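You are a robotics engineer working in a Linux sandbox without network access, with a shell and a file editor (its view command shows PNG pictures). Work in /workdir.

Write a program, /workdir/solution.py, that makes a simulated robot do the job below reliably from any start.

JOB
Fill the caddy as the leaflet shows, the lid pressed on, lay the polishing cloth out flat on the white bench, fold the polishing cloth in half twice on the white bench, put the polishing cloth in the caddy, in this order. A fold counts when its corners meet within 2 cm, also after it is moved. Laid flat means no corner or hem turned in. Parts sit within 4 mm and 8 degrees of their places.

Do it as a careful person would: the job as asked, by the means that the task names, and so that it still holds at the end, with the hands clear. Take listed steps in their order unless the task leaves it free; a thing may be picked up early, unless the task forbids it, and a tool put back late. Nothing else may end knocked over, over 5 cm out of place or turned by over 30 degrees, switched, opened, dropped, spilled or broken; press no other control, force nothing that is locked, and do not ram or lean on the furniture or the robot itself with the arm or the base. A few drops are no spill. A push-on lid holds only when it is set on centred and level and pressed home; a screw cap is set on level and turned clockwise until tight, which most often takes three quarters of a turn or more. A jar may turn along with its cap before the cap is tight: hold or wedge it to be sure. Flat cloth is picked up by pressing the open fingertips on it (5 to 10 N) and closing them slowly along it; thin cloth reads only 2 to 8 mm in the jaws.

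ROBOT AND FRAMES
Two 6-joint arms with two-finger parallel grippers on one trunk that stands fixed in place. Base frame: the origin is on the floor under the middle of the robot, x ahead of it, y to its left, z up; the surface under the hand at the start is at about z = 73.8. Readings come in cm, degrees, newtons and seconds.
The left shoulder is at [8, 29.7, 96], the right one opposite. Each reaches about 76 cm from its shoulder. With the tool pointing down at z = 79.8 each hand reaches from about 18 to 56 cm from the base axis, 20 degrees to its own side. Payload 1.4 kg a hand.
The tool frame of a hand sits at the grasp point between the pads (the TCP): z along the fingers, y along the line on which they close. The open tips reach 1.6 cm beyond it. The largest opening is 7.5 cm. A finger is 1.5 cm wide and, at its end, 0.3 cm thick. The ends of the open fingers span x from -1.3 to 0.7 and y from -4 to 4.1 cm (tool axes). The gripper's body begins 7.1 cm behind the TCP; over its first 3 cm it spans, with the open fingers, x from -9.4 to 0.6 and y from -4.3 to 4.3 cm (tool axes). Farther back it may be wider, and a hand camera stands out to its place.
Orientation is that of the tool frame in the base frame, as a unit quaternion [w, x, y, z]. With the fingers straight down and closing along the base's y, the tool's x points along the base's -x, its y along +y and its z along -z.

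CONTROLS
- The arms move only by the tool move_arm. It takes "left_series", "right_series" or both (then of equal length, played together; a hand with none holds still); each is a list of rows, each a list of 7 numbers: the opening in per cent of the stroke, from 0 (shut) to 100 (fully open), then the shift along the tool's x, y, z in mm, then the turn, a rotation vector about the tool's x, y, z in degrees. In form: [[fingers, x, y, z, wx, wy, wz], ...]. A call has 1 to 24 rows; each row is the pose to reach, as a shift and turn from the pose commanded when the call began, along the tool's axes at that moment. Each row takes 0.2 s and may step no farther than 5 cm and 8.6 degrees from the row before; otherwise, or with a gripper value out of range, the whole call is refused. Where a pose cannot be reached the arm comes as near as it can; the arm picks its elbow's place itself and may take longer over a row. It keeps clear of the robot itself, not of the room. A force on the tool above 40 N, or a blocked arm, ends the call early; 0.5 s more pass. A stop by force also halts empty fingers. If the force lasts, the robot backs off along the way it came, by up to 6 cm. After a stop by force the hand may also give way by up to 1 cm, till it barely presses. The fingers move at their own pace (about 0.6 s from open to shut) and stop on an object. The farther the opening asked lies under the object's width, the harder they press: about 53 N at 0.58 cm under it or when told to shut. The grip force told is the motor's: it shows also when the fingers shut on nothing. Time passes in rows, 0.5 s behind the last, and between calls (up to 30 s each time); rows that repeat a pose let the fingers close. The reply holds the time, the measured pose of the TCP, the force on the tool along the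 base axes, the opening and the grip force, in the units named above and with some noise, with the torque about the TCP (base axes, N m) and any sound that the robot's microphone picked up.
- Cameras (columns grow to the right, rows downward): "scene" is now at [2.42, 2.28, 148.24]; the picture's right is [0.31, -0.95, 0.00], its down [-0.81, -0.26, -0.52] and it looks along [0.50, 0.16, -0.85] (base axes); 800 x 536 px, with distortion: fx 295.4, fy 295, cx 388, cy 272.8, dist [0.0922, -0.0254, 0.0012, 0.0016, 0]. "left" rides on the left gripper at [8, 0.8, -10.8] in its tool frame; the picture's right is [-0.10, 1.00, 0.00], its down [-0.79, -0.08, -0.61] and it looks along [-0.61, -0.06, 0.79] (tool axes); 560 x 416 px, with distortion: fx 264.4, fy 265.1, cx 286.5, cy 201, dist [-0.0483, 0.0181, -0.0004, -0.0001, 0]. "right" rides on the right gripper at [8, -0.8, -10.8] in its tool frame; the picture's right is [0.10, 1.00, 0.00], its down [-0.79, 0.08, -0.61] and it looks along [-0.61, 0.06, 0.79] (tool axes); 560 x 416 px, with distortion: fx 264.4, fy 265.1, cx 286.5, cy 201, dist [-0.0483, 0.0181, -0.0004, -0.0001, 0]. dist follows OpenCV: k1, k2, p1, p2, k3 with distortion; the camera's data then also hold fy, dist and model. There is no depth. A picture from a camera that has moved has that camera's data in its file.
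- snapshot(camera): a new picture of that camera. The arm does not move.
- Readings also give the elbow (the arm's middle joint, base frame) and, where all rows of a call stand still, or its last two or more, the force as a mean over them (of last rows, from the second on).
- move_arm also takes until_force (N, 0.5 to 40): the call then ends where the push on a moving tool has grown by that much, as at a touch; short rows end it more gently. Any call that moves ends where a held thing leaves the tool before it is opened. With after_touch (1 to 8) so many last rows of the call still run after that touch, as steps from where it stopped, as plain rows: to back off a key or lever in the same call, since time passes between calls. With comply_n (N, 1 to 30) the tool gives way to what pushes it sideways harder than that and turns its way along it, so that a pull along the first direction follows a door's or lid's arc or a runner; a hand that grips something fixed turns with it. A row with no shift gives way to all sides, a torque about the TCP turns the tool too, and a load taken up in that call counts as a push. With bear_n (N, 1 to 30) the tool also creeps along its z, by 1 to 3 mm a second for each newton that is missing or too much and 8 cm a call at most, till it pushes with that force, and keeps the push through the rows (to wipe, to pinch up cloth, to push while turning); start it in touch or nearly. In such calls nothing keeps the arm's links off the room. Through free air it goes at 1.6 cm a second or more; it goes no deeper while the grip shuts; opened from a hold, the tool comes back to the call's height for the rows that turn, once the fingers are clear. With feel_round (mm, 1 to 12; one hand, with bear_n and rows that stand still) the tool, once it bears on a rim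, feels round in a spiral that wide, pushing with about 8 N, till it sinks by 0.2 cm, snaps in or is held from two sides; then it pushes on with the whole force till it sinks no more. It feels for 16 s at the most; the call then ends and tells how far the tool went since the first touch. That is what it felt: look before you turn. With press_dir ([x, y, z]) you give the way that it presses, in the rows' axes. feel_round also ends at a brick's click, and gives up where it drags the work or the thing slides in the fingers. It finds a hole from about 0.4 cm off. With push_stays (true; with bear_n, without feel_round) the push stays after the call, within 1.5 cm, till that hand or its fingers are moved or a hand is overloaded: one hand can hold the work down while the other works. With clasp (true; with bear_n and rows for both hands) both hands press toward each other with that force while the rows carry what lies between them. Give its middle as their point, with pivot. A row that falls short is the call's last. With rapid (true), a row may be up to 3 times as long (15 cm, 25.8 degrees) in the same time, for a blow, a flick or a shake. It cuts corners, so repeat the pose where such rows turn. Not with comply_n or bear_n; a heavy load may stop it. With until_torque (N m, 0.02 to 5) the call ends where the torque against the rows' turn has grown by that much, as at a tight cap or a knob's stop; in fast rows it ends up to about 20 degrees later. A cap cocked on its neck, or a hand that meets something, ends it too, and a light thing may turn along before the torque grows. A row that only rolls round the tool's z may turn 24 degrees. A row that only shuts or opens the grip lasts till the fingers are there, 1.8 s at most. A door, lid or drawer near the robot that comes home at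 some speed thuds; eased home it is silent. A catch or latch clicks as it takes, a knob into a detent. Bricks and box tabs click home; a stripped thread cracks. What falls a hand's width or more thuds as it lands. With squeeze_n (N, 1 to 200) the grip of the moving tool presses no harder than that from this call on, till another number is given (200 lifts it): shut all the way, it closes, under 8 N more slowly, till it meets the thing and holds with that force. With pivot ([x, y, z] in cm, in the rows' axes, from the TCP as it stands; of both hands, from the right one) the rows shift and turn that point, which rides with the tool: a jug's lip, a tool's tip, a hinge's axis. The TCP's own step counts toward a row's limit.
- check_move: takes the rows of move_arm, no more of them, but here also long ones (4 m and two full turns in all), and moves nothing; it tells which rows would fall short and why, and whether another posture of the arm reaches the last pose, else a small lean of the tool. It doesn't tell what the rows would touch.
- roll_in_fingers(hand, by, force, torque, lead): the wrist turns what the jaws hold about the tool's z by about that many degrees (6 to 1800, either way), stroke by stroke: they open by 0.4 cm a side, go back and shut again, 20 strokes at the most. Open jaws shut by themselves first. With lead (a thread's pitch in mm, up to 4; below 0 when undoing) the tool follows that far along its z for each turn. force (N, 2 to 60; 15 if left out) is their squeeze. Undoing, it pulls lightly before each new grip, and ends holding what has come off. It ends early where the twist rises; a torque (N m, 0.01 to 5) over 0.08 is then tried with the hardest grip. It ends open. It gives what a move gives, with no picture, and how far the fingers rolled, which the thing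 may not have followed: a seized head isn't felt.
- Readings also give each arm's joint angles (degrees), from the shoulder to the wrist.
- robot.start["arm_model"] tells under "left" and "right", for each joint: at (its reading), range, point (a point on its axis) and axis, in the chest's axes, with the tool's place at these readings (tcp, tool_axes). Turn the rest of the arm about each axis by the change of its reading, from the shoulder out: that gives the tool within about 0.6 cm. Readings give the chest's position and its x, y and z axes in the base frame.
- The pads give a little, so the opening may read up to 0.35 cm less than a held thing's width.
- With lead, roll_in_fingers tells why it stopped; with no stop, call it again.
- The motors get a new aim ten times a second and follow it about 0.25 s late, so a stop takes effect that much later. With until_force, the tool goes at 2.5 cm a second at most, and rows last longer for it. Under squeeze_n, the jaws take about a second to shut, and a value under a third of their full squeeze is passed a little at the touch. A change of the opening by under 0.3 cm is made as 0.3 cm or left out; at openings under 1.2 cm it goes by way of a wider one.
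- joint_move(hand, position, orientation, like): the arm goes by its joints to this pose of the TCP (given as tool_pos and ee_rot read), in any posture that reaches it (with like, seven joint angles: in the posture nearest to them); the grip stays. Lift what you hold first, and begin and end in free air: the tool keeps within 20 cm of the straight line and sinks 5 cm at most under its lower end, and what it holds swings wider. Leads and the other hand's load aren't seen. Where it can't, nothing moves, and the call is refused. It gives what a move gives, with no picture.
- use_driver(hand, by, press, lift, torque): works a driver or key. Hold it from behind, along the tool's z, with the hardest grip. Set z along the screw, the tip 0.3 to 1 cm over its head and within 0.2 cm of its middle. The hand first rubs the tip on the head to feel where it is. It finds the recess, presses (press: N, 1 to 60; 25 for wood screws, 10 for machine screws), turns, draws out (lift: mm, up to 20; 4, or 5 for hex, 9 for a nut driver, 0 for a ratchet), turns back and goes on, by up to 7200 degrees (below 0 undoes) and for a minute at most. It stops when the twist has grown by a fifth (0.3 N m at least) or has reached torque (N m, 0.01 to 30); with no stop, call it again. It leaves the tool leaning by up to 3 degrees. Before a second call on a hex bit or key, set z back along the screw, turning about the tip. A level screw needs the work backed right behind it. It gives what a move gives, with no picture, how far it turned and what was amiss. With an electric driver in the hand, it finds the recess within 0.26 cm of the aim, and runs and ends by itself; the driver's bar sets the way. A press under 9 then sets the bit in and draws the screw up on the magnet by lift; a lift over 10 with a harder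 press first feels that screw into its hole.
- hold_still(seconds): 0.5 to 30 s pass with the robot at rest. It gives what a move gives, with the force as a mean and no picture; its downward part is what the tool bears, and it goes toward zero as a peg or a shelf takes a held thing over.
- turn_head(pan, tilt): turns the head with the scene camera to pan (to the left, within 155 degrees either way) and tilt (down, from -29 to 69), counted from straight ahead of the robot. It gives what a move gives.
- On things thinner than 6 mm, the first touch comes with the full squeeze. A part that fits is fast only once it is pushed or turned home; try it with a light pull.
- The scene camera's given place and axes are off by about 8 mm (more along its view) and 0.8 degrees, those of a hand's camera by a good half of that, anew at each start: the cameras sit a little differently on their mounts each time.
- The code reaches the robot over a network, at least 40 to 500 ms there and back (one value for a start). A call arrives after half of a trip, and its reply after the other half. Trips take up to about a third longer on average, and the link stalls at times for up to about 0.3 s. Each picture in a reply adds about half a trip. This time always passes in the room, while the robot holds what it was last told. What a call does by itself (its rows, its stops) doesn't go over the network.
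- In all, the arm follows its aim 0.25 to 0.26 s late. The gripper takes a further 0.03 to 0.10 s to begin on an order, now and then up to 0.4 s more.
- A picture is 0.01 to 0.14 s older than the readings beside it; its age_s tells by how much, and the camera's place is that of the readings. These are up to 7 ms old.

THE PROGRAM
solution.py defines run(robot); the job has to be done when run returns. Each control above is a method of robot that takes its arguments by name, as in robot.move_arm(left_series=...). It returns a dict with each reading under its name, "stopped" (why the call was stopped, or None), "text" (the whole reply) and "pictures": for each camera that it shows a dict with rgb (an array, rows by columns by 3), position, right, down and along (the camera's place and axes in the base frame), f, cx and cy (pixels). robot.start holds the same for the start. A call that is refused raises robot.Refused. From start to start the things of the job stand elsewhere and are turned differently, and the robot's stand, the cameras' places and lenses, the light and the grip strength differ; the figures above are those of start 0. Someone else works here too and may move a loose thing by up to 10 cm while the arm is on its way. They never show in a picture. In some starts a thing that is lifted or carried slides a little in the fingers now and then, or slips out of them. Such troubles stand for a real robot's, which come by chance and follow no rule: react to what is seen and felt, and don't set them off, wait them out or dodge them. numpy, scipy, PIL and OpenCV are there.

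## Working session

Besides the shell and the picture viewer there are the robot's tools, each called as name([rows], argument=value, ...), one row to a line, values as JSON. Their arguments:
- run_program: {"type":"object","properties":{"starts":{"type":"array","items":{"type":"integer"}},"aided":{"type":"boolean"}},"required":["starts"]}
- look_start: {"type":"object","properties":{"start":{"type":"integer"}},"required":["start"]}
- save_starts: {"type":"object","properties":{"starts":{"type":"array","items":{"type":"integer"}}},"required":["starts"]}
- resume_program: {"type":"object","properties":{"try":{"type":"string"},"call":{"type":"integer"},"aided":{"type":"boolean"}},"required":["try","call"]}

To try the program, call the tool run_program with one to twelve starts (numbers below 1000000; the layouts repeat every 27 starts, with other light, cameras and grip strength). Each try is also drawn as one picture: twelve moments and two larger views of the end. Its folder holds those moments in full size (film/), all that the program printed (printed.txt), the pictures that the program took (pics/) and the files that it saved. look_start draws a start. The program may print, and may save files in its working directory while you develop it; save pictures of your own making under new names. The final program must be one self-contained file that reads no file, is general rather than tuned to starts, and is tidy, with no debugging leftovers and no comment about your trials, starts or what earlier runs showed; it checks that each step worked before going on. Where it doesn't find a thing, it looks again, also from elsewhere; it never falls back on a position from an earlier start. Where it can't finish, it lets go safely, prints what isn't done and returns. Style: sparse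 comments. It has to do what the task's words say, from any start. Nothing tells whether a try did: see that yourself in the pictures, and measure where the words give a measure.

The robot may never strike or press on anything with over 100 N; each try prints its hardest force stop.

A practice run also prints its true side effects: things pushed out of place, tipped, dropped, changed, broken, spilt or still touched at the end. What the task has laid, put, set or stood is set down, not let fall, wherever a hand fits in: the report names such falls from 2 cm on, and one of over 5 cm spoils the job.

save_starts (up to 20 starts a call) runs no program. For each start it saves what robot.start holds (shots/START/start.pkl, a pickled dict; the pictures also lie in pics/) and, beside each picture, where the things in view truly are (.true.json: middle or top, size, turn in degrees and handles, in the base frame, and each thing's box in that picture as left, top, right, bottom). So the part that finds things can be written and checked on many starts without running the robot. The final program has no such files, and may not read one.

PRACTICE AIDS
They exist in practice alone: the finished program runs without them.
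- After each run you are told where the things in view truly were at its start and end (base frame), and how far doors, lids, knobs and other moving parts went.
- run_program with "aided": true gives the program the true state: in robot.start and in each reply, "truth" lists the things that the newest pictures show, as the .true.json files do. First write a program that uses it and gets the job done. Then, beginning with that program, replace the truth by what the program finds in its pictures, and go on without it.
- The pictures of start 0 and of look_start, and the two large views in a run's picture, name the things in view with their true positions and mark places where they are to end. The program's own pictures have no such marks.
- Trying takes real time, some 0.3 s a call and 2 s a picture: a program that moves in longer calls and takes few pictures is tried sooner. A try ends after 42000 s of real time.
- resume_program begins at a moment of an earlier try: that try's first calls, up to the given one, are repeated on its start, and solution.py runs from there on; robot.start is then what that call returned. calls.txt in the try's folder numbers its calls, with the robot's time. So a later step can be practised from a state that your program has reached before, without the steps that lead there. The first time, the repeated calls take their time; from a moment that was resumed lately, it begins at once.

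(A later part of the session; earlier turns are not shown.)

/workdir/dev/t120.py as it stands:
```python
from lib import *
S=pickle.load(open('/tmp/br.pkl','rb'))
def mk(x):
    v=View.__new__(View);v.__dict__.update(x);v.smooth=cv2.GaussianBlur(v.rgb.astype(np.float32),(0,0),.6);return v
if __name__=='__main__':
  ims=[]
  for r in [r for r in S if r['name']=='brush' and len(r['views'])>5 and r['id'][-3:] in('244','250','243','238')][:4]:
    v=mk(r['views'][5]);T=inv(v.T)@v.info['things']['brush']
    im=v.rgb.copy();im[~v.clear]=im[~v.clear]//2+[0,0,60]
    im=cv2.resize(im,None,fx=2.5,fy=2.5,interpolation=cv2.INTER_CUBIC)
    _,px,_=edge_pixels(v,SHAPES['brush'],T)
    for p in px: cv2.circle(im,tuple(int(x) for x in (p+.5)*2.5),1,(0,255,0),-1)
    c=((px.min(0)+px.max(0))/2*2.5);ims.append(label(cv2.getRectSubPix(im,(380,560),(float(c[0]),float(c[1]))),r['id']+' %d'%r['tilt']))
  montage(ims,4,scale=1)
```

```bash
cd /workdir/dev; cat parts.py
```

```text
# ---------------------------------------------------------------- filling the caddy

PAD = np.array([0.0, 0.0, 0.9])
SIGHT_LINE = np.linspace([2.5, 0, -2], [7, 0, -9], 6)
TIPS_AT = {"tin": 2.85, "lid": 0.22, "brush": 8.3, "flask": 3.5, "cork": 2.95}
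LID_SEAT, LID_RIM = 3.5, 0.82
TILTS = (-44, -38, -24, -12, 0, 12, 24, 34, 42, 49, 57, 61, 65)
LYING_TILTS = (-140, -120, -100, -80, -60, -40, 40, 60, 80, 100, 120, 140)
SURE = {"caddy": 0.7, "tin": 0.55, "lid": 0.62, "brush": 0.52, "flask": 0.52, "cork": 0.68, "stand": 0.68}


class Grasp:
    """The tool's pose in a part's axes, and the part's width there."""

    def __init__(self, name, azimuth, tilt):
        shape, R = SHAPES[name], tool_axes(azimuth, tilt)
        self.T = pose(R, np.r_[-(R @ PAD)[:2], TIPS_AT[name] + tip_drop(R)])
        self.width = 2 * (np.abs(R[:2, 1]) @ shape.half[:2] if isinstance(shape, Box) else shape.radius)
        self.opening = min(self.width + 2.0, STROKE)


class Packer(Rig):
    mishaps = ()

    def unfold(self, hand, goal):
        """Takes a folded arm's camera round its own shoulder, reaching out no farther than is needed."""
        for _ in range(8):
            q = self.q[hand]
            way = through(q, np.r_[goal[0], q[1:3], 5, 0, 0], goal - [0, 0, 0, 20, 0, 0])
            if q[2] < 150 or not self.go(hand, thinned(hand, way, 0.4)):
                return
            self.go(hand, [self.q[hand] - [0, 0, 0, 4, 0, 0]])

    def find_room(self):
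        """Draws the arms in, then finds the bench and the leaflet."""
        pan, tilt = self.state["head pan, tilt"]
        ways = {}
        for hand in HANDS:
            tucked = np.array([pan + 5 * SIDE[hand], -48, 100, 80, 0, 0])
            self.unfold(hand, tucked)
            T = self.tool(hand)
            rise = self.line(hand, shifted(T, UP * max(0, 96 - T[2, 3])), 3, ease=False)
            ways[hand] = [(q, self.grip[hand]) for q in thinned(hand, [*rise, *through(rise[-1], tucked)])]
        self.follow(ways)
        for hand in HANDS:
            self.sync(hand)
        for turn in (0, -12, 12, 0):
            if turn or "bench" in self.world.slot:
                self.read(self.robot.turn_head(pan=pan + turn, tilt=tilt))
            view = self.look()
            level = 74.0
            self.world.reset("bench", find_bench(view, level) + [level], [1.5, 1.5, 1.5, 1.0])
            if self.observe(view, "bench", 0.6) >= 0.6:
                break
        else:
            raise Trouble("the bench wasn't found")
        self.balance(view)
        score, T = find_leaflet(view, self.bench)
        if score > 0.35:
            self.world.put("leaflet", T)
        self.survey()

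    def calibrate(self, hand):
        """Learns where a hand truly is by looking at the things that the head has seen."""
        self.park([OTHER[hand]])
        things = [self.world.place(name)[:3, 3] for name in self.world.riders(None) if name != "leaflet"]
        middle, count = np.mean(things, 0), 0
        for aside, far in ((0, 32), (-14, 28), (10, 28), (0, 40), (-20, 40)):
            if self.peer(hand, middle + self.bench[:3, 1] * aside, far):
                view = self.look(hand)
                support = self.world.observe_all(view)
                dbg("calibrate", self, hand, support, self.world.joint_error(hand, self.q[hand]))
                if support >= 0.25:
                    count += 1
                    for name in ["bench"] + self.world.riders(None):
                        if name == "bench" or (name != "leaflet" and self.in_sight(view, name) > 0.5):
                            self.observe(view, name, 0.6)
            if count == 2:
                return

    def track(self, view, name):
        """Finds a thing on the bench afresh; forgets it if its place shows empty."""
        world = self.world
        taken = [(other, world.place(other)) for other in world.riders(None)
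                 if name != other in ("caddy", "leaflet") or {name, other} == {"stand", "cork"}]
        score, T = find_thing(view, name, self.bench, taken)
        if name in PARTS and name != "lid" and score < 0.74:
            lying = find_thing(view, name, self.bench, taken, True)
            score, T = lying if lying[0] > score + 0.08 else (score, T)
        dbg("track", self, view, name, score, T)
        if score < SURE[name]:
            if name in PARTS and name in world.on and self.in_sight(view, name) > 0.7:
                world.forget(name)
            return False
        upright = T[2, 2] > 0.9
        spin = 0.0 if upright and isinstance(SHAPES[name], Lathe) else 4.0
        same = name in world.on and world.on[name] is None
        if same:
            d = untwist(inv(world.place(name)) @ T)
            period = {"cork": 180, "stand": 90}.get(name, 360)
            same = norm(d[:3]) < 1.5 and abs(wrap(norm(d[3:]), period)) < 12
        if same:
            world.loosen(name, [0.12, 0.12, 0, 0, 0, spin / 6])
        else:
            world.put(name, T if spin else pose(p=T[:3, 3]), [1.0, 1.0, 0, 0, 0, spin])
        if self.observe(view, name) < 0.5 and same:
            world.put(name, T if spin else pose(p=T[:3, 3]), [1.0, 1.0, 0, 0, 0, spin])
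            self.observe(view, name)
        return True

    def survey(self, wanted=("caddy",)):
        """Looks over the bench with the head; for what is missing, with the arms elsewhere and then from the hands."""
        def missing():
            return [name for name in wanted if name not in self.world.on]

        unseen = plane_grid(self.bench @ pose(p=[-13, 0, 0]), (20, 45), 5).reshape(-1, 3)
        for attempt in range(3):
            self.park(watch=unseen)
            view = self.look()
            self.scan(view, missing() if attempt else ("caddy",) + PARTS + ("stand",))
            if not attempt:
                self.heap = heap_points(view, self.bench, ~self.cover(view, "bench"))
            unseen = unseen[~view.shows(view.project(unseen))]
            if not missing() or not len(unseen):
                break
        for hand, aside in (("right", -22), ("left", 18), ("right", 0), ("left", 0), ("right", -36)):
            if missing():
                self.park([OTHER[hand]])
                if self.peer(hand, apply(self.bench, [-16, aside, 0])):
                    view = self.look(hand)
                    self.world.observe_all(view)
                    self.scan(view, missing())
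        if missing():
            raise Trouble(f"the {missing()[0]} wasn't found")

    def scan(self, view, names):
        for name in names:
            if self.world.on.get(name) is None:
                self.track(view, name)

    def peer(self, hand, point, far=30.0):
        """Points a hand's camera at a spot."""
        qs, cost = [], []
        ahead = heading(point - arm_root(hand))
        for tilt in (-30, -15, 0, 15):
            for turn in (-50, -25, 0, 25, 50):
                R = tool_axes(ahead + turn, tilt)
                q = self.solve(hand, pose(R, point - R @ apply(self.world.mount(hand), [0, -0.25 * far, far])))
                if q is not None:
                    qs.append(q)
                    cost.append(abs(tilt + 15) + 0.4 * abs(turn))
        cost = np.array(cost) + 1e3 * (self.room(hand, qs, STROKE) < 2) if qs else [1e3]
        return np.min(cost) < 1e3 and not self.travel(hand, qs[np.argmin(cost)], STROKE)

    # Planning

    def seat(self, name, turn=0.0):
        """Where a part belongs, turned about its axis."""
        if name == "lid":
            return self.world.place("tin") @ pose(rot_z(turn), UP * LID_SEAT)
        return self.world.place("caddy") @ pose(rot_z(turn), [POCKET[name], POCKET_ROW, CADDY_FLOOR])

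    def misgiving(self, hand, name, tool):
        """Against a pose in which something hides the part from the hand's camera, or in which it went wrong before."""
        hidden = max(0, 1 - self.distance(apply(tool, SIGHT_LINE), [name, "cloth"]).min())
        changes = [untwist(inv(tool) @ T) for other, T in self.mishaps if other == hand]
        return 1.5 * hidden + sum(norm(d[:3]) < 12 and norm(d[3:]) < 35 for d in changes)

    def holds(self, name, T, tilts, taking):
        """How good each (hand, tilt, azimuth) is for taking or leaving the part at T."""
        shape, found = SHAPES[name], {}
        for hand in HANDS:
            trials = {}
            for tilt in tilts:
                for azimuth in range(0, 360, 90 if isinstance(shape, Box) else 10):
                    grasp = Grasp(name, azimuth, tilt)
                    tool = T @ grasp.T
                    if abs(tool[2, 1]) > 0.1 or tool[2, 2] > -0.4:
                        continue
                    qs = [self.solve(hand, shifted(tool, UP * z)) for z in (-0.5, 4.0)]
                    if qs[0] is not None and qs[1] is not None:
                        gap = round(grasp.opening if taking else grasp.width + 0.7, 1)
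                        trials.setdefault(gap, []).append((tilt, azimuth, self.solve(hand, tool, False), qs[1]))
            for gap, entries in trials.items():
                skip = [name, OTHER[hand]] + ["tin"] * (name == "lid" and not taking)
                low, high = (self.room(hand, [e[k] for e in entries], gap, skip=skip) for k in (2, 3))
                for (tilt, azimuth, q, above), room in zip(entries, np.minimum(low, high)):
                    slack = np.min([np.minimum(v - JOINT_MIN, JOINT_MAX - v) for v in (q, above)])
                    if room > 0.25:
                        found[hand, tilt, azimuth] = (-3 * max(0, 1.5 - room) ** 2 - 0.03 * max(0, 10 - slack) ** 2
                                                      - (tilt / 45) ** 2 - (q[4] / 90) ** 2 - (q[5] / 130) ** 2
                                                      - self.misgiving(hand, name, self.world.tool(hand, q)))
        return found

    def transfer(self, name, takes, leaves):
        """The best way to take and leave with one grasp: (score, hand, grasp, turn at the end)."""
        period = 180 if isinstance(SHAPES[name], Box) else 1
        ends = {}
        for (hand, tilt, azimuth), score in leaves.items():
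            key = (hand, tilt, azimuth % period)
            ends[key] = max(ends.get(key, (-np.inf, 0)), (score, azimuth))
        best = (-np.inf,)
        for (hand, tilt, azimuth), score in takes.items():
            end, final = ends.get((hand, tilt, azimuth % period), (-np.inf, 0))
            if score + end > best[0]:
                best = (score + end, hand, Grasp(name, azimuth, tilt), final - azimuth)
        return best

    def free_spots(self, name, count):
        spots = plane_grid(self.bench @ pose(p=[-15, -4, 0]), (13, 28), 2.0).reshape(-1, 3)
        free = np.minimum(*(self.distance(spots + UP * z, [name]) for z in (1, 4)))
        reach = np.max([np.abs(norm(spots[:, :2] - arm_root(hand)[:2]) - 38) for hand in HANDS], 0)
        brink = np.maximum(14 - BENCH_HALF[0] - apply(inv(self.bench), spots)[:, 0], 0)
        chosen = []
        for k in np.argsort(0.2 * reach - free + 0.5 * brink):
            if free[k] > SHAPES[name].radius + 1.5 and all(norm(spots[k] - other) > 9 for other in chosen):
                chosen.append(spots[k])
        return chosen[:count]

    def plan(self, name):
        """The next move of a part: (hand, grasp, turn, bench pose or None for its seat)."""
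        T = self.world.place(name)
        tilts = TILTS if T[2, 2] > 0.9 else (-62, -54, -46, 54, 60, 66)
        takes = self.holds(name, T, tilts, True)
        leaves = self.holds(name, self.seat(name), TILTS, False)
        best = self.transfer(name, takes, leaves) + (None,)
        if best[0] < -5:
            for spot in self.free_spots(name, 7):
                for turn in range(0, 180, 30) if isinstance(SHAPES[name], Box) else [0]:
                    relay = pose(rot_z(turn), spot)
                    first = self.transfer(name, takes, self.holds(name, relay, tilts, False))
                    if first[0] - 2 > best[0]:
                        score = first[0] - 2 + max(self.transfer(name, self.holds(name, relay, TILTS, True), leaves)[0], -40)
                        best = max(best, (score, *first[1:], relay), key=by_score)
        if np.isinf(best[0]) and T[2, 2] < 0.9:
            takes = self.holds(name, T, LYING_TILTS, True)
            for spot, hand in itertools.product(self.free_spots(name, 3), HANDS):
                R = rot_z(heading(arm_root(hand) - spot) - heading(T[:3, 2])) @ T[:3, :3]
                relay = pose(R, np.r_[spot[:2] - R[:2, 2] * SHAPES[name].height / 2, T[2, 3]])
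                score, *move = self.transfer(name, takes, self.holds(name, relay, LYING_TILTS, False))
                best = max(best, (score - norm(spot - arm_root(hand)), *move, relay), key=by_score)
        dbg("plan", self, name, best, len(takes), len(leaves))
        if not np.isfinite(best[0]) or not leaves:
            raise Blocked(f"no hand can bring the {name} to its place")
        return best[1:]

    # Handling

    def sight(self, hand, name):
        """Looks at a loose part from close by. False if it isn't where it was thought to be."""
        view = self.look(hand)
        before = self.world.place(name)
        self.world.loosen(name, [0.15, 0.15, 0, 0, 0, 1.0 * (isinstance(SHAPES[name], Box) or before[2, 2] < 0.9)])
        for other in self.world.riders(None):
            if other in ("leaflet", name) or self.in_sight(view, other) < 0.6:
                continue
            if norm(self.world.place(other)[:3, 3] - before[:3, 3]) < 14 + SHAPES[other].radius:
                if self.observe(view, other) < 0.35:
                    self.track(view, other)
        if self.observe(view, name) < 0.5 and not self.track(view, name):
            return False
        d = untwist(inv(before) @ self.world.place(name))
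        return norm(d[:3]) < 2.5 and norm(d[3:]) < 15

    def pick(self, hand, name, grasp):
        world, slant = self.world, UP

        def goal(over):
            T = world.place(name) @ grasp.T
            T = shifted(T, UP * max(0, world.level + 0.2 + tip_drop(T) - T[2, 3]))
            top = apply(world.place(name), SHAPES[name].corners)[:, 2].max()
            return T if over is None else shifted(T, slant * (top + over + tip_drop(T) - T[2, 3]))

        self.park([OTHER[hand]])
        if self.room(hand, [self.solve(hand, goal(3.5), False)], grasp.opening)[0] < 0:
            slant = UP - goal(None)[:3, 2] * LEVEL
        if self.travel(hand, goal(3.5), grasp.opening) or not self.sight(hand, name):
            raise Slip(f"the {name} wasn't where it had been seen")
        for _ in range(3):
            if self.glide(hand, goal(1.0)) or not self.sight(hand, name):
                raise Slip(f"the {name} has moved")
            if norm((self.tool(hand) - goal(1.0))[:2, 3]) < 0.45:
                break
        if self.room(hand, [self.solve(hand, goal(None), False)], grasp.opening, skip=[name])[0] < 0:
            raise Slip(f"something stands in the way of the {name}")
        why = self.glide(hand, goal(None), 0.8, free=False)
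        for _ in range(2):
            if not why and norm((self.tool(hand) - goal(None))[:3, 3] * [1, 1, 2 if name == "lid" else 1]) > 0.25:
                why = self.glide(hand, goal(None), 0.5, free=False)
        dbg("at", self, hand, "grasp", goal(None))
        if not why:
            self.jaws(hand, 0.0, 3, squeeze_n=200)
        if why or abs(self.gap(hand) - grasp.width + 0.25) > 0.7:
            self.jaws(hand, grasp.opening)
            self.glide(hand, shifted(self.tool(hand), UP * 6))
            raise Slip(f"the {name} wasn't gripped")
        tool = self.tool(hand)
        T = world.place(name)
        middle = apply(inv(tool) @ T, UP * grasp.T[2, 3])
        boxy = isinstance(SHAPES[name], Box)
        self.doubt[hand][1:4, 0, 0] += 0.15
        world.put(name, shifted(T, -tool[:3, 1] * middle[1]), [0.25, 0.2, 0.15, 1.5, 1.5, 4.0 if boxy else 1.5], hand)
        self.glide(hand, shifted(tool, UP * 1.6), 0.8)
        self.see_held(self.look(hand), name)

    def see_held(self, view, name):
        hand, world = view.hand, self.world
        if self.gap(hand) > 1.0:
            for doubt, need in (([0.04, 0.02, 0.04, 0.2, 0.5, 0.2], 0.52), ([0.5, 0.1, 0.5, 1.5, 8, 1.5], 0.45)):
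                world.loosen(name, doubt)
                if self.observe(view, name, need) >= need:
                    return
        raise Slip(f"the {name} has slipped")

    def see_seat(self, view, name):
        world = self.world
        for doubt in ([0.02, 0.02, 0, 0, 0, 0.1], [0.7, 0.7, 0, 0, 0, 3]):
            world.loosen("caddy", doubt)
            if self.observe(view, "caddy", 0.5) >= 0.5:
                if name == "lid":
                    self.observe(view, "tin", 0.6)
                return True
        return False

    def tool_for(self, hand, name, T):
        """The tool's pose that brings the held part to T; a round part keeps the jaws' own turn."""
        held = inv(self.tool(hand)) @ self.world.place(name)
        return T @ inv(held)

    def align(self, hand, name, turn, height):
        """Holds the part over its seat, by eye."""
        for attempt in range(7):
            why = self.glide(hand, self.tool_for(hand, name, shifted(self.seat(name, turn), UP * height)), 0.7)
            view = self.look(hand)
            self.see_held(view, name)
            if why or not self.see_seat(view, name):
                return False
            miss = untwist(inv(shifted(self.seat(name, turn), UP * height)) @ self.world.place(name))
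            dbg("align", self, name, miss)
            if norm(miss[:3]) > 2.5:
                return False
            if norm(miss[:2]) < 0.07 + 0.012 * attempt and abs(miss[2]) < 0.3 and norm(miss[3:]) < 1.5:
                break
        return True

    def bring(self, hand, name, turn, height):
        """Carries the part to just over its seat, also if the caddy has been moved meanwhile."""
        for _ in range(3):
            over = self.tool_for(hand, name, shifted(self.seat(name, turn), UP * (height + 1.8)))
            if norm((self.world.tool(hand, self.solve(hand, over, False)) - over)[:3, 3]) > 1:
                break
            self.travel(hand, over)
            view = self.look(hand)
            self.see_held(view, name)
            if self.see_seat(view, name) and self.align(hand, name, turn, height):
                return
            self.glide(hand, shifted(self.tool(hand), UP * 4))
            if not any(self.track(self.look(camera), "caddy") for camera in (None, hand)):
                break
        raise Slip(f"the place for the {name} wasn't reached")

    def lower(self, hand, name, T):
        """Lowers the held part toward T. Gives how far above it has stayed."""
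        self.glide(hand, self.tool_for(hand, name, T), 0.4, free=False)
        return self.world.place(name)[2, 3] - T[2, 3]

    def enter(self, hand, name, turn):
        """Lowers the part's foot into its pocket. Where it stands on the rim instead, that tells its true height."""
        def sunk(x):
            return CADDY_TOP - (inv(self.world.place("caddy", x)) @ self.world.place(name, x))[2:3, 3]

        for depth in (0.7, 1.0):
            self.lower(hand, name, shifted(self.seat(name, turn), UP * (POCKET_DEPTH - depth)))
            view = self.look(hand)
            self.see_held(view, name)
            self.see_seat(view, name)
            dbg("align", self, name + " in", untwist(inv(self.seat(name, turn)) @ self.world.place(name)))
            if sunk(self.world.x)[0] > 0.55:
                return True
        self.world.learn(sunk, self.world.keys_of(view) + ["bench", name], [0.15])
        return False

    def insert(self, hand, name, turn):
        for _ in range(6):
            self.bring(hand, name, turn, POCKET_DEPTH + 0.35)
            for push, enough in ((0.15, 0.2), (0.6, 0.3), (1.2, 1.2)) if self.enter(hand, name, turn) else ():
                if self.lower(hand, name, shifted(self.seat(name, turn), -UP * push)) - push < enough:
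                    return self.release(hand, name, self.seat(name, turn), "caddy")
            rise = self.seat(name)[2, 3] + POCKET_DEPTH + 1 - self.world.place(name)[2, 3]
            self.glide(hand, shifted(self.tool(hand), UP * rise))
        raise Slip(f"the {name} didn't go into its pocket")

    def press(self, hand, forces):
        """Pushes straight down, harder and harder, till something snaps home."""
        q = self.q[hand]
        for force in forces:
            order = self.pushing(hand, q, -UP * force)
            why = self.play({hand: [(between, self.grip[hand]) for between in np.linspace(self.order[hand], order, 4)[1:]]})
            dbg("say", self, hand, f"press {force}")
            if why or self.snapped() or norm((fk(hand, q) - fk(hand, self.q[hand]))[:2, 3]) > 0.8:
                break
        q = self.q[hand]
        self.play({hand: [(self.pushing(hand, q, -UP * share * force), self.grip[hand]) for share in (0.6, 0.25, 0)]})
        self.way[hand] = np.zeros(6)
        return self.snapped()

    def snapped(self):
        return any("snap" in sound or "click" in sound for sound in self.heard)

    def cap(self, hand, turn):
        """Sets the lid on the tin, a little aside each time till it sinks over the rim, and presses it home."""
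        outward = heading(self.seat("lid")[:3, 3] - arm_root(hand))
        for aside, way in ((0, 0), (0.17, 180), (0.17, 0), (0.3, 180), (0.2, 110), (0.2, 250), (0.3, 0), (0, 0)):
            self.bring(hand, "lid", turn, LID_RIM + 0.3)
            seat = self.seat("lid", turn)
            self.heard = []
            for height in (LID_RIM + 0.15, 0.3):
                self.lower(hand, "lid", shifted(seat, toward(outward + way) * aside + UP * height))
            self.press(hand, [4])
            above = self.world.place("lid")[2, 3] - seat[2, 3]
            dbg("lid above", self, above)
            if self.snapped() or (above < 0.47 and self.press(hand, range(10, 35, 6))):
                return self.release(hand, "lid", seat, "caddy")
            self.glide(hand, shifted(self.tool(hand), UP * 2), 0.7)
        raise Slip("the lid didn't snap home")

    def release(self, hand, name, T, on=None):
        boxy = isinstance(SHAPES[name], Box)
        self.jaws(hand, min(self.gap(hand) + 1.0, STROKE), 3)
        self.world.put(name, T, [0.1, 0.1, 0.05, 0.5, 0.5, 2.0 * boxy] if on else [0.4, 0.4, 0, 0, 0, 3.0 * boxy], on)
        self.doubt[hand][1:4, 0, 0] += 0.15
        tool = self.tool(hand)
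        top = apply(T, SHAPES[name].corners)[:, 2].max()
        self.glide(hand, shifted(tool, UP * (top + 2.5 + tip_drop(tool) - tool[2, 3])), 1.0)

    def see_tilt(self, hand, name):
        """Finds out whether the held part stands askew between the pads."""
        def support(angle):
            self.world.put(name, pads @ pose(rot_y(angle)) @ inv(pads) @ T, [0.4, 0.1, 0.4, 1.5, 5, 1.5], hand)
            return sum(self.observe(view, name, commit=False) for view in views) - abs(angle) / 300 - 0.05 * bool(angle)

        views = [view for view in (self.look(hand), self.look()) if view.hand or self.in_sight(view, name) > 0.25]
        pads, T = self.tool(hand) @ pose(p=PAD), self.world.place(name)
        support(max(range(-30, 31, 10), key=support))
        for view in views:
            self.observe(view, name, 0.55)

    def set_down(self, hand, name, T):
        self.travel(hand, self.tool_for(hand, name, shifted(T, UP * 2.0)))
        self.see_tilt(hand, name)
        self.land(hand, name, T)

    def land(self, hand, name, T):
        self.lower(hand, name, shifted(T, UP * 0.7))
        for push in np.arange(0.1, 1.6, 0.35):
            if self.lower(hand, name, shifted(T, -UP * push)) > 0.3:
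                break
        self.release(hand, name, T)

    def seated(self, hand, name):
        """Whether the part is seen to sit in its place."""
        for camera in (hand, None):
            view = self.look(camera)
            self.see_seat(view, None)
            self.world.loosen(name, [0.1, 0.1, 0.25, 2, 2, 0])
            if self.observe(view, name, 0.45) >= 0.45:
                miss = inv(self.seat(name)) @ self.world.place(name)
                dbg("align", self, name + " seated", untwist(miss))
                return norm(miss[:3, 3]) < 0.4 and miss[2, 2] > np.cos(np.radians(8))
            self.park()
        self.world.forget(name)
        return False

    def unload(self):
        """After a mishap: puts down what a hand may still hold."""
        for name, hand in [(name, hand) for hand in HANDS for name in self.world.riders(hand)]:
            if self.gap(hand) > 1.0:
                tool, here = self.tool(hand), self.world.place(name)
                R = rot_vec(np.degrees(np.cross(here[:3, 2], UP)) * (here[2, 2] > 0.9)) @ here[:3, :3]
                drop = -(SHAPES[name].corners @ R[2]).min()
                for spot in sorted(self.free_spots(name, 6), key=lambda spot: norm(spot - here[:3, 3])):
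                    T = pose(rot_z(heading(spot - arm_root(hand)) - heading(tool[:3, 3] - arm_root(hand))) @ R, spot + UP * drop)
                    q = self.solve(hand, self.tool_for(hand, name, T))
                    if q is not None and self.room(hand, [q], self.gap(hand) + 1)[0] > 0.3:
                        self.set_down(hand, name, T)
                        break
                else:
                    self.land(hand, name, pose(here[:3, :3], np.r_[here[:2, 3], self.world.level + drop]))
            self.world.forget(name)

    def find_lid_on_tin(self):
        """A lid that has slipped from the fingers may lie loose on the tin."""
        self.park()
        view, T = self.look(), shifted(self.seat("lid"), UP * 0.5)
        top = view.project(apply(T, BALL * [1.5, 1.5, 0] + UP * SHAPES["lid"].height))
        if sample(colour_maps(view)["green"], top).mean() > 0.5:
            self.world.put("lid", T, [0.4, 0.4, 0.2, 3, 3, 0], "caddy")
            self.observe(view, "lid")

    def fit(self, name):
        """Brings one part to its place and sees that it sits there."""
        self.mishaps, hand = [], HANDS[0]
        for _ in range(12):
            if name not in self.world.on:
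                self.survey(("caddy", name))
            try:
                hand, grasp, turn, relay = self.plan(name)
                self.pick(hand, name, grasp)
                if relay is not None:
                    self.set_down(hand, name, relay @ pose(rot_z(turn)))
                    continue
                if name == "lid":
                    self.cap(hand, turn)
                else:
                    self.insert(hand, name, turn)
                if self.seated(hand, name):
                    return
            except Slip as slip:
                dbg("slip", self, slip)
                self.mishaps.append((hand, self.tool(hand)))
                self.unload()
                if name == "lid" and name not in self.world.on:
                    self.find_lid_on_tin()
                self.survey(("caddy", name))
        raise Trouble(f"the {name} isn't in its place")
```

```bash
cd /workdir/dev; cat job.py
```

```text
# ---------------------------------------------------------------- the job

def run(robot):
    rig = Folder(robot)
    undone = list(PARTS) + ["cloth"]
    try:
        rig.find_room()
        for hand in HANDS:
            rig.calibrate(hand)
        for name in PARTS:
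            rig.fit(name)
            dbg("stage", rig, name)
            undone.remove(name)
        rig.pack_cloth()
        if rig.untidy > 2:
            print("The cloth is put away, but its corners may be over 2 cm apart.")
    except (Trouble, robot.Refused) as trouble:
        print(f"Stopped, as {trouble}. Not packed: {', '.join(undone)}.")
        with contextlib.suppress(Trouble, robot.Refused):
            rig.unload()
            rig.put_down()
    if "bench" in rig.world.slot:
        rig.park()
    dbg("end", rig)
```

```bash
cd /workdir/dev; cat t118.py; echo ----; cat t119.py; echo ----; cat t121.py; ls /tmp/br.pkl
```

```text
from lib import *
import lib,re
np.set_printoptions(precision=2,suppress=True,linewidth=220)
name=sys.argv[1]
for d in sorted(sum((glob.glob(f'/workdir/runs/{n}_start*') for n in sys.argv[2:]),[])):
    R=replies(d);row=None
    for l in open(d+'/log.txt'):
        w=l.split()
        if len(w)<4: continue
        if w[2]=='PLAN' and w[3]==name and len(w)>8: row=[d[-3:],w[5][0],w[6]];hand=w[5];H0=None;held=False;last=None
        if row and w[2]=='at': held=True
        if row and held and w[2]=='obs' and w[4]==name and w[3]==hand:
            k=int(w[0]);t=R[k][2].get('truth') or [];t={x['name']+('_top' if 'top' in x else ''):x for x in (t['things'] if isinstance(t,dict) else t)}
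            nk=[j for j in looks(d) if j>k]
            if NAMES[name] in t and nk:
                v=R[k][2]['view'];v2=R[nk[0]][2]['view']
                H=inv(v['tools'][hand])@v['things'][name]
                if H0 is None: H0=H
                row.append('%d/%.0f'%(t[NAMES[name]]['tilt'],untwist(H@inv(H0))[4]))
        if row and (w[2]=='SLIP' or 'seated' in l):
            print(*row[:9],'..',*row[9:][-4:],'|',np.array(re.search(r'\[(.*?)\]',l)[1].split(),float)[2:5] if 'seated' in l else 'slip');row=None
    lib._R.clear()
----
from lib import *
import lib,re
S=[]
for name in ('brush','flask'):
 for d in sorted(glob.glob('/workdir/runs/13[678]_start*')):
    R=replies(d);row=None
    for l in open(d+'/log.txt'):
        w=l.split()
        if len(w)<4: continue
        if w[2]=='PLAN' and w[3]==name and len(w)>8: row=dict(name=name,id=d[-12:],hand=w[5],tilt=int(w[6]),views=[]);S.append(row);held=False
        if row and w[2]=='at': held=True
        if row and w[2]=='obs' and w[4]==name and w[3]==row['hand'] and len(row['views'])<7:
            v=get_view(d,int(w[0]));v.held=held;v.smooth=None
            if not row['views'] or row['views'][-1]['n']!=v.n: row['views'].append(v.__dict__)
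        if row and (w[2]=='SLIP' or 'seated' in l or ' in ' in l): row=None
    lib._R.clear()
pickle.dump(S,open('/tmp/br.pkl','wb'))
----
from t120 import *
np.set_printoptions(precision=3,suppress=True,linewidth=220)
name=sys.argv[1]
V=[]
for r in S:
    if r['name']!=name: continue
    H0=None
    for x in r['views']:
        if not x['held']: continue
        H=inv(x['info']['tools'][r['hand']])@x['info']['things'][name]
        if H0 is None: H0=H;t0=x['truth'].get(NAMES[name],{}).get('tilt',0);c=0
        c+=1
        if t0<3 and c<4 and abs(untwist(H@inv(H0))[4])<4 and x['truth'].get(NAMES[name],{}).get('tilt',0)<4:
            v=mk(x);edge_maps(v);V.append((v,inv(v.T)@v.info['tools'][r['hand']]@H0,r['tilt']))
print(len(V))
sh=SHAPES[name]
if name=='brush':
    p0=np.array([.85,.85,.85,4.4,1.02,5.8,1.12,1.16,0.,1.5,7.9])
    def make(p): return Lathe([(p[0],p[8]),(p[1],2.2),(p[2],p[3]),(p[4],p[5]),(p[6],p[5]+.05),(p[7],p[10]),(p[9],10.7),(1.0,11)],[0,3],'red red red - - bristle - bristle')
else:
    p0=np.array([1.55,1.57,2.5,1.57,5.1,1.55,5.7,0.,1.0,8.3])
    def make(p): return Lathe([(p[0],p[7]),(p[1],p[2]),(p[3],p[4]),(p[5],p[6]),(0.95,6.9),(p[8],6.95),(p[8],p[9])],[0,1,2,6],"brown pale - brown - black black")
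spread=np.array([.25,.25,.2,.7,.7])
def place(T,x): return T@pose(p=UP*8)@twist(np.r_[x,0])@pose(p=-UP*8)
p=p0.copy()
for it in range(4):
    shape=make(p);A=np.eye(len(p))/.3**2;b=A@(p0-p);X=[];sup=[]
    others=[make(p+.01*e) for e in np.eye(len(p))]
    for v,T,tilt in V:
        f=fit_edges([(v,shape)],lambda x:[place(T,x)],spread);X.append(f.x);sup.append(f.support[0])
        if f.support[0]<.5: continue
        P,px,n=edge_pixels(v,shape,place(T,f.x));d,s=seek_edges(v,px,n,3);w=np.clip((s-.04)/.12,0,1)/(1+(d/1.2)**2)**2
        def res(Q,x): return ((v.pixels(apply(place(T,x),Q))-px)*n).sum(1)
        u=np.interp(P[:,2],shape.profile[:,1],np.arange(len(shape.profile)));k=np.arange(len(shape.profile))
        Jp=np.column_stack([res(unit(P*[1,1,0])*np.interp(u,k,o.profile[:,0])[:,None]+np.outer(np.interp(u,k,o.profile[:,1]),UP),f.x)/.01 for o in others])
        Jx=np.column_stack([res(P,f.x+.01*e)/.01 for e in np.eye(5)])
        W=w[:,None]/6;Axx=Jx.T@(W*Jx)+np.diag(spread**-2.);Axp=Jx.T@(W*Jp);bx=Jx.T@(W[:,0]*d)-f.x/spread**2
        A+=Jp.T@(W*Jp)-Axp.T@np.linalg.solve(Axx,Axp);b+=Jp.T@(W[:,0]*d)-Axp.T@np.linalg.solve(Axx,bx)
    p=p+np.linalg.solve(A,b);print(np.mean(sup),p)
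/tmp/br.pkl
```

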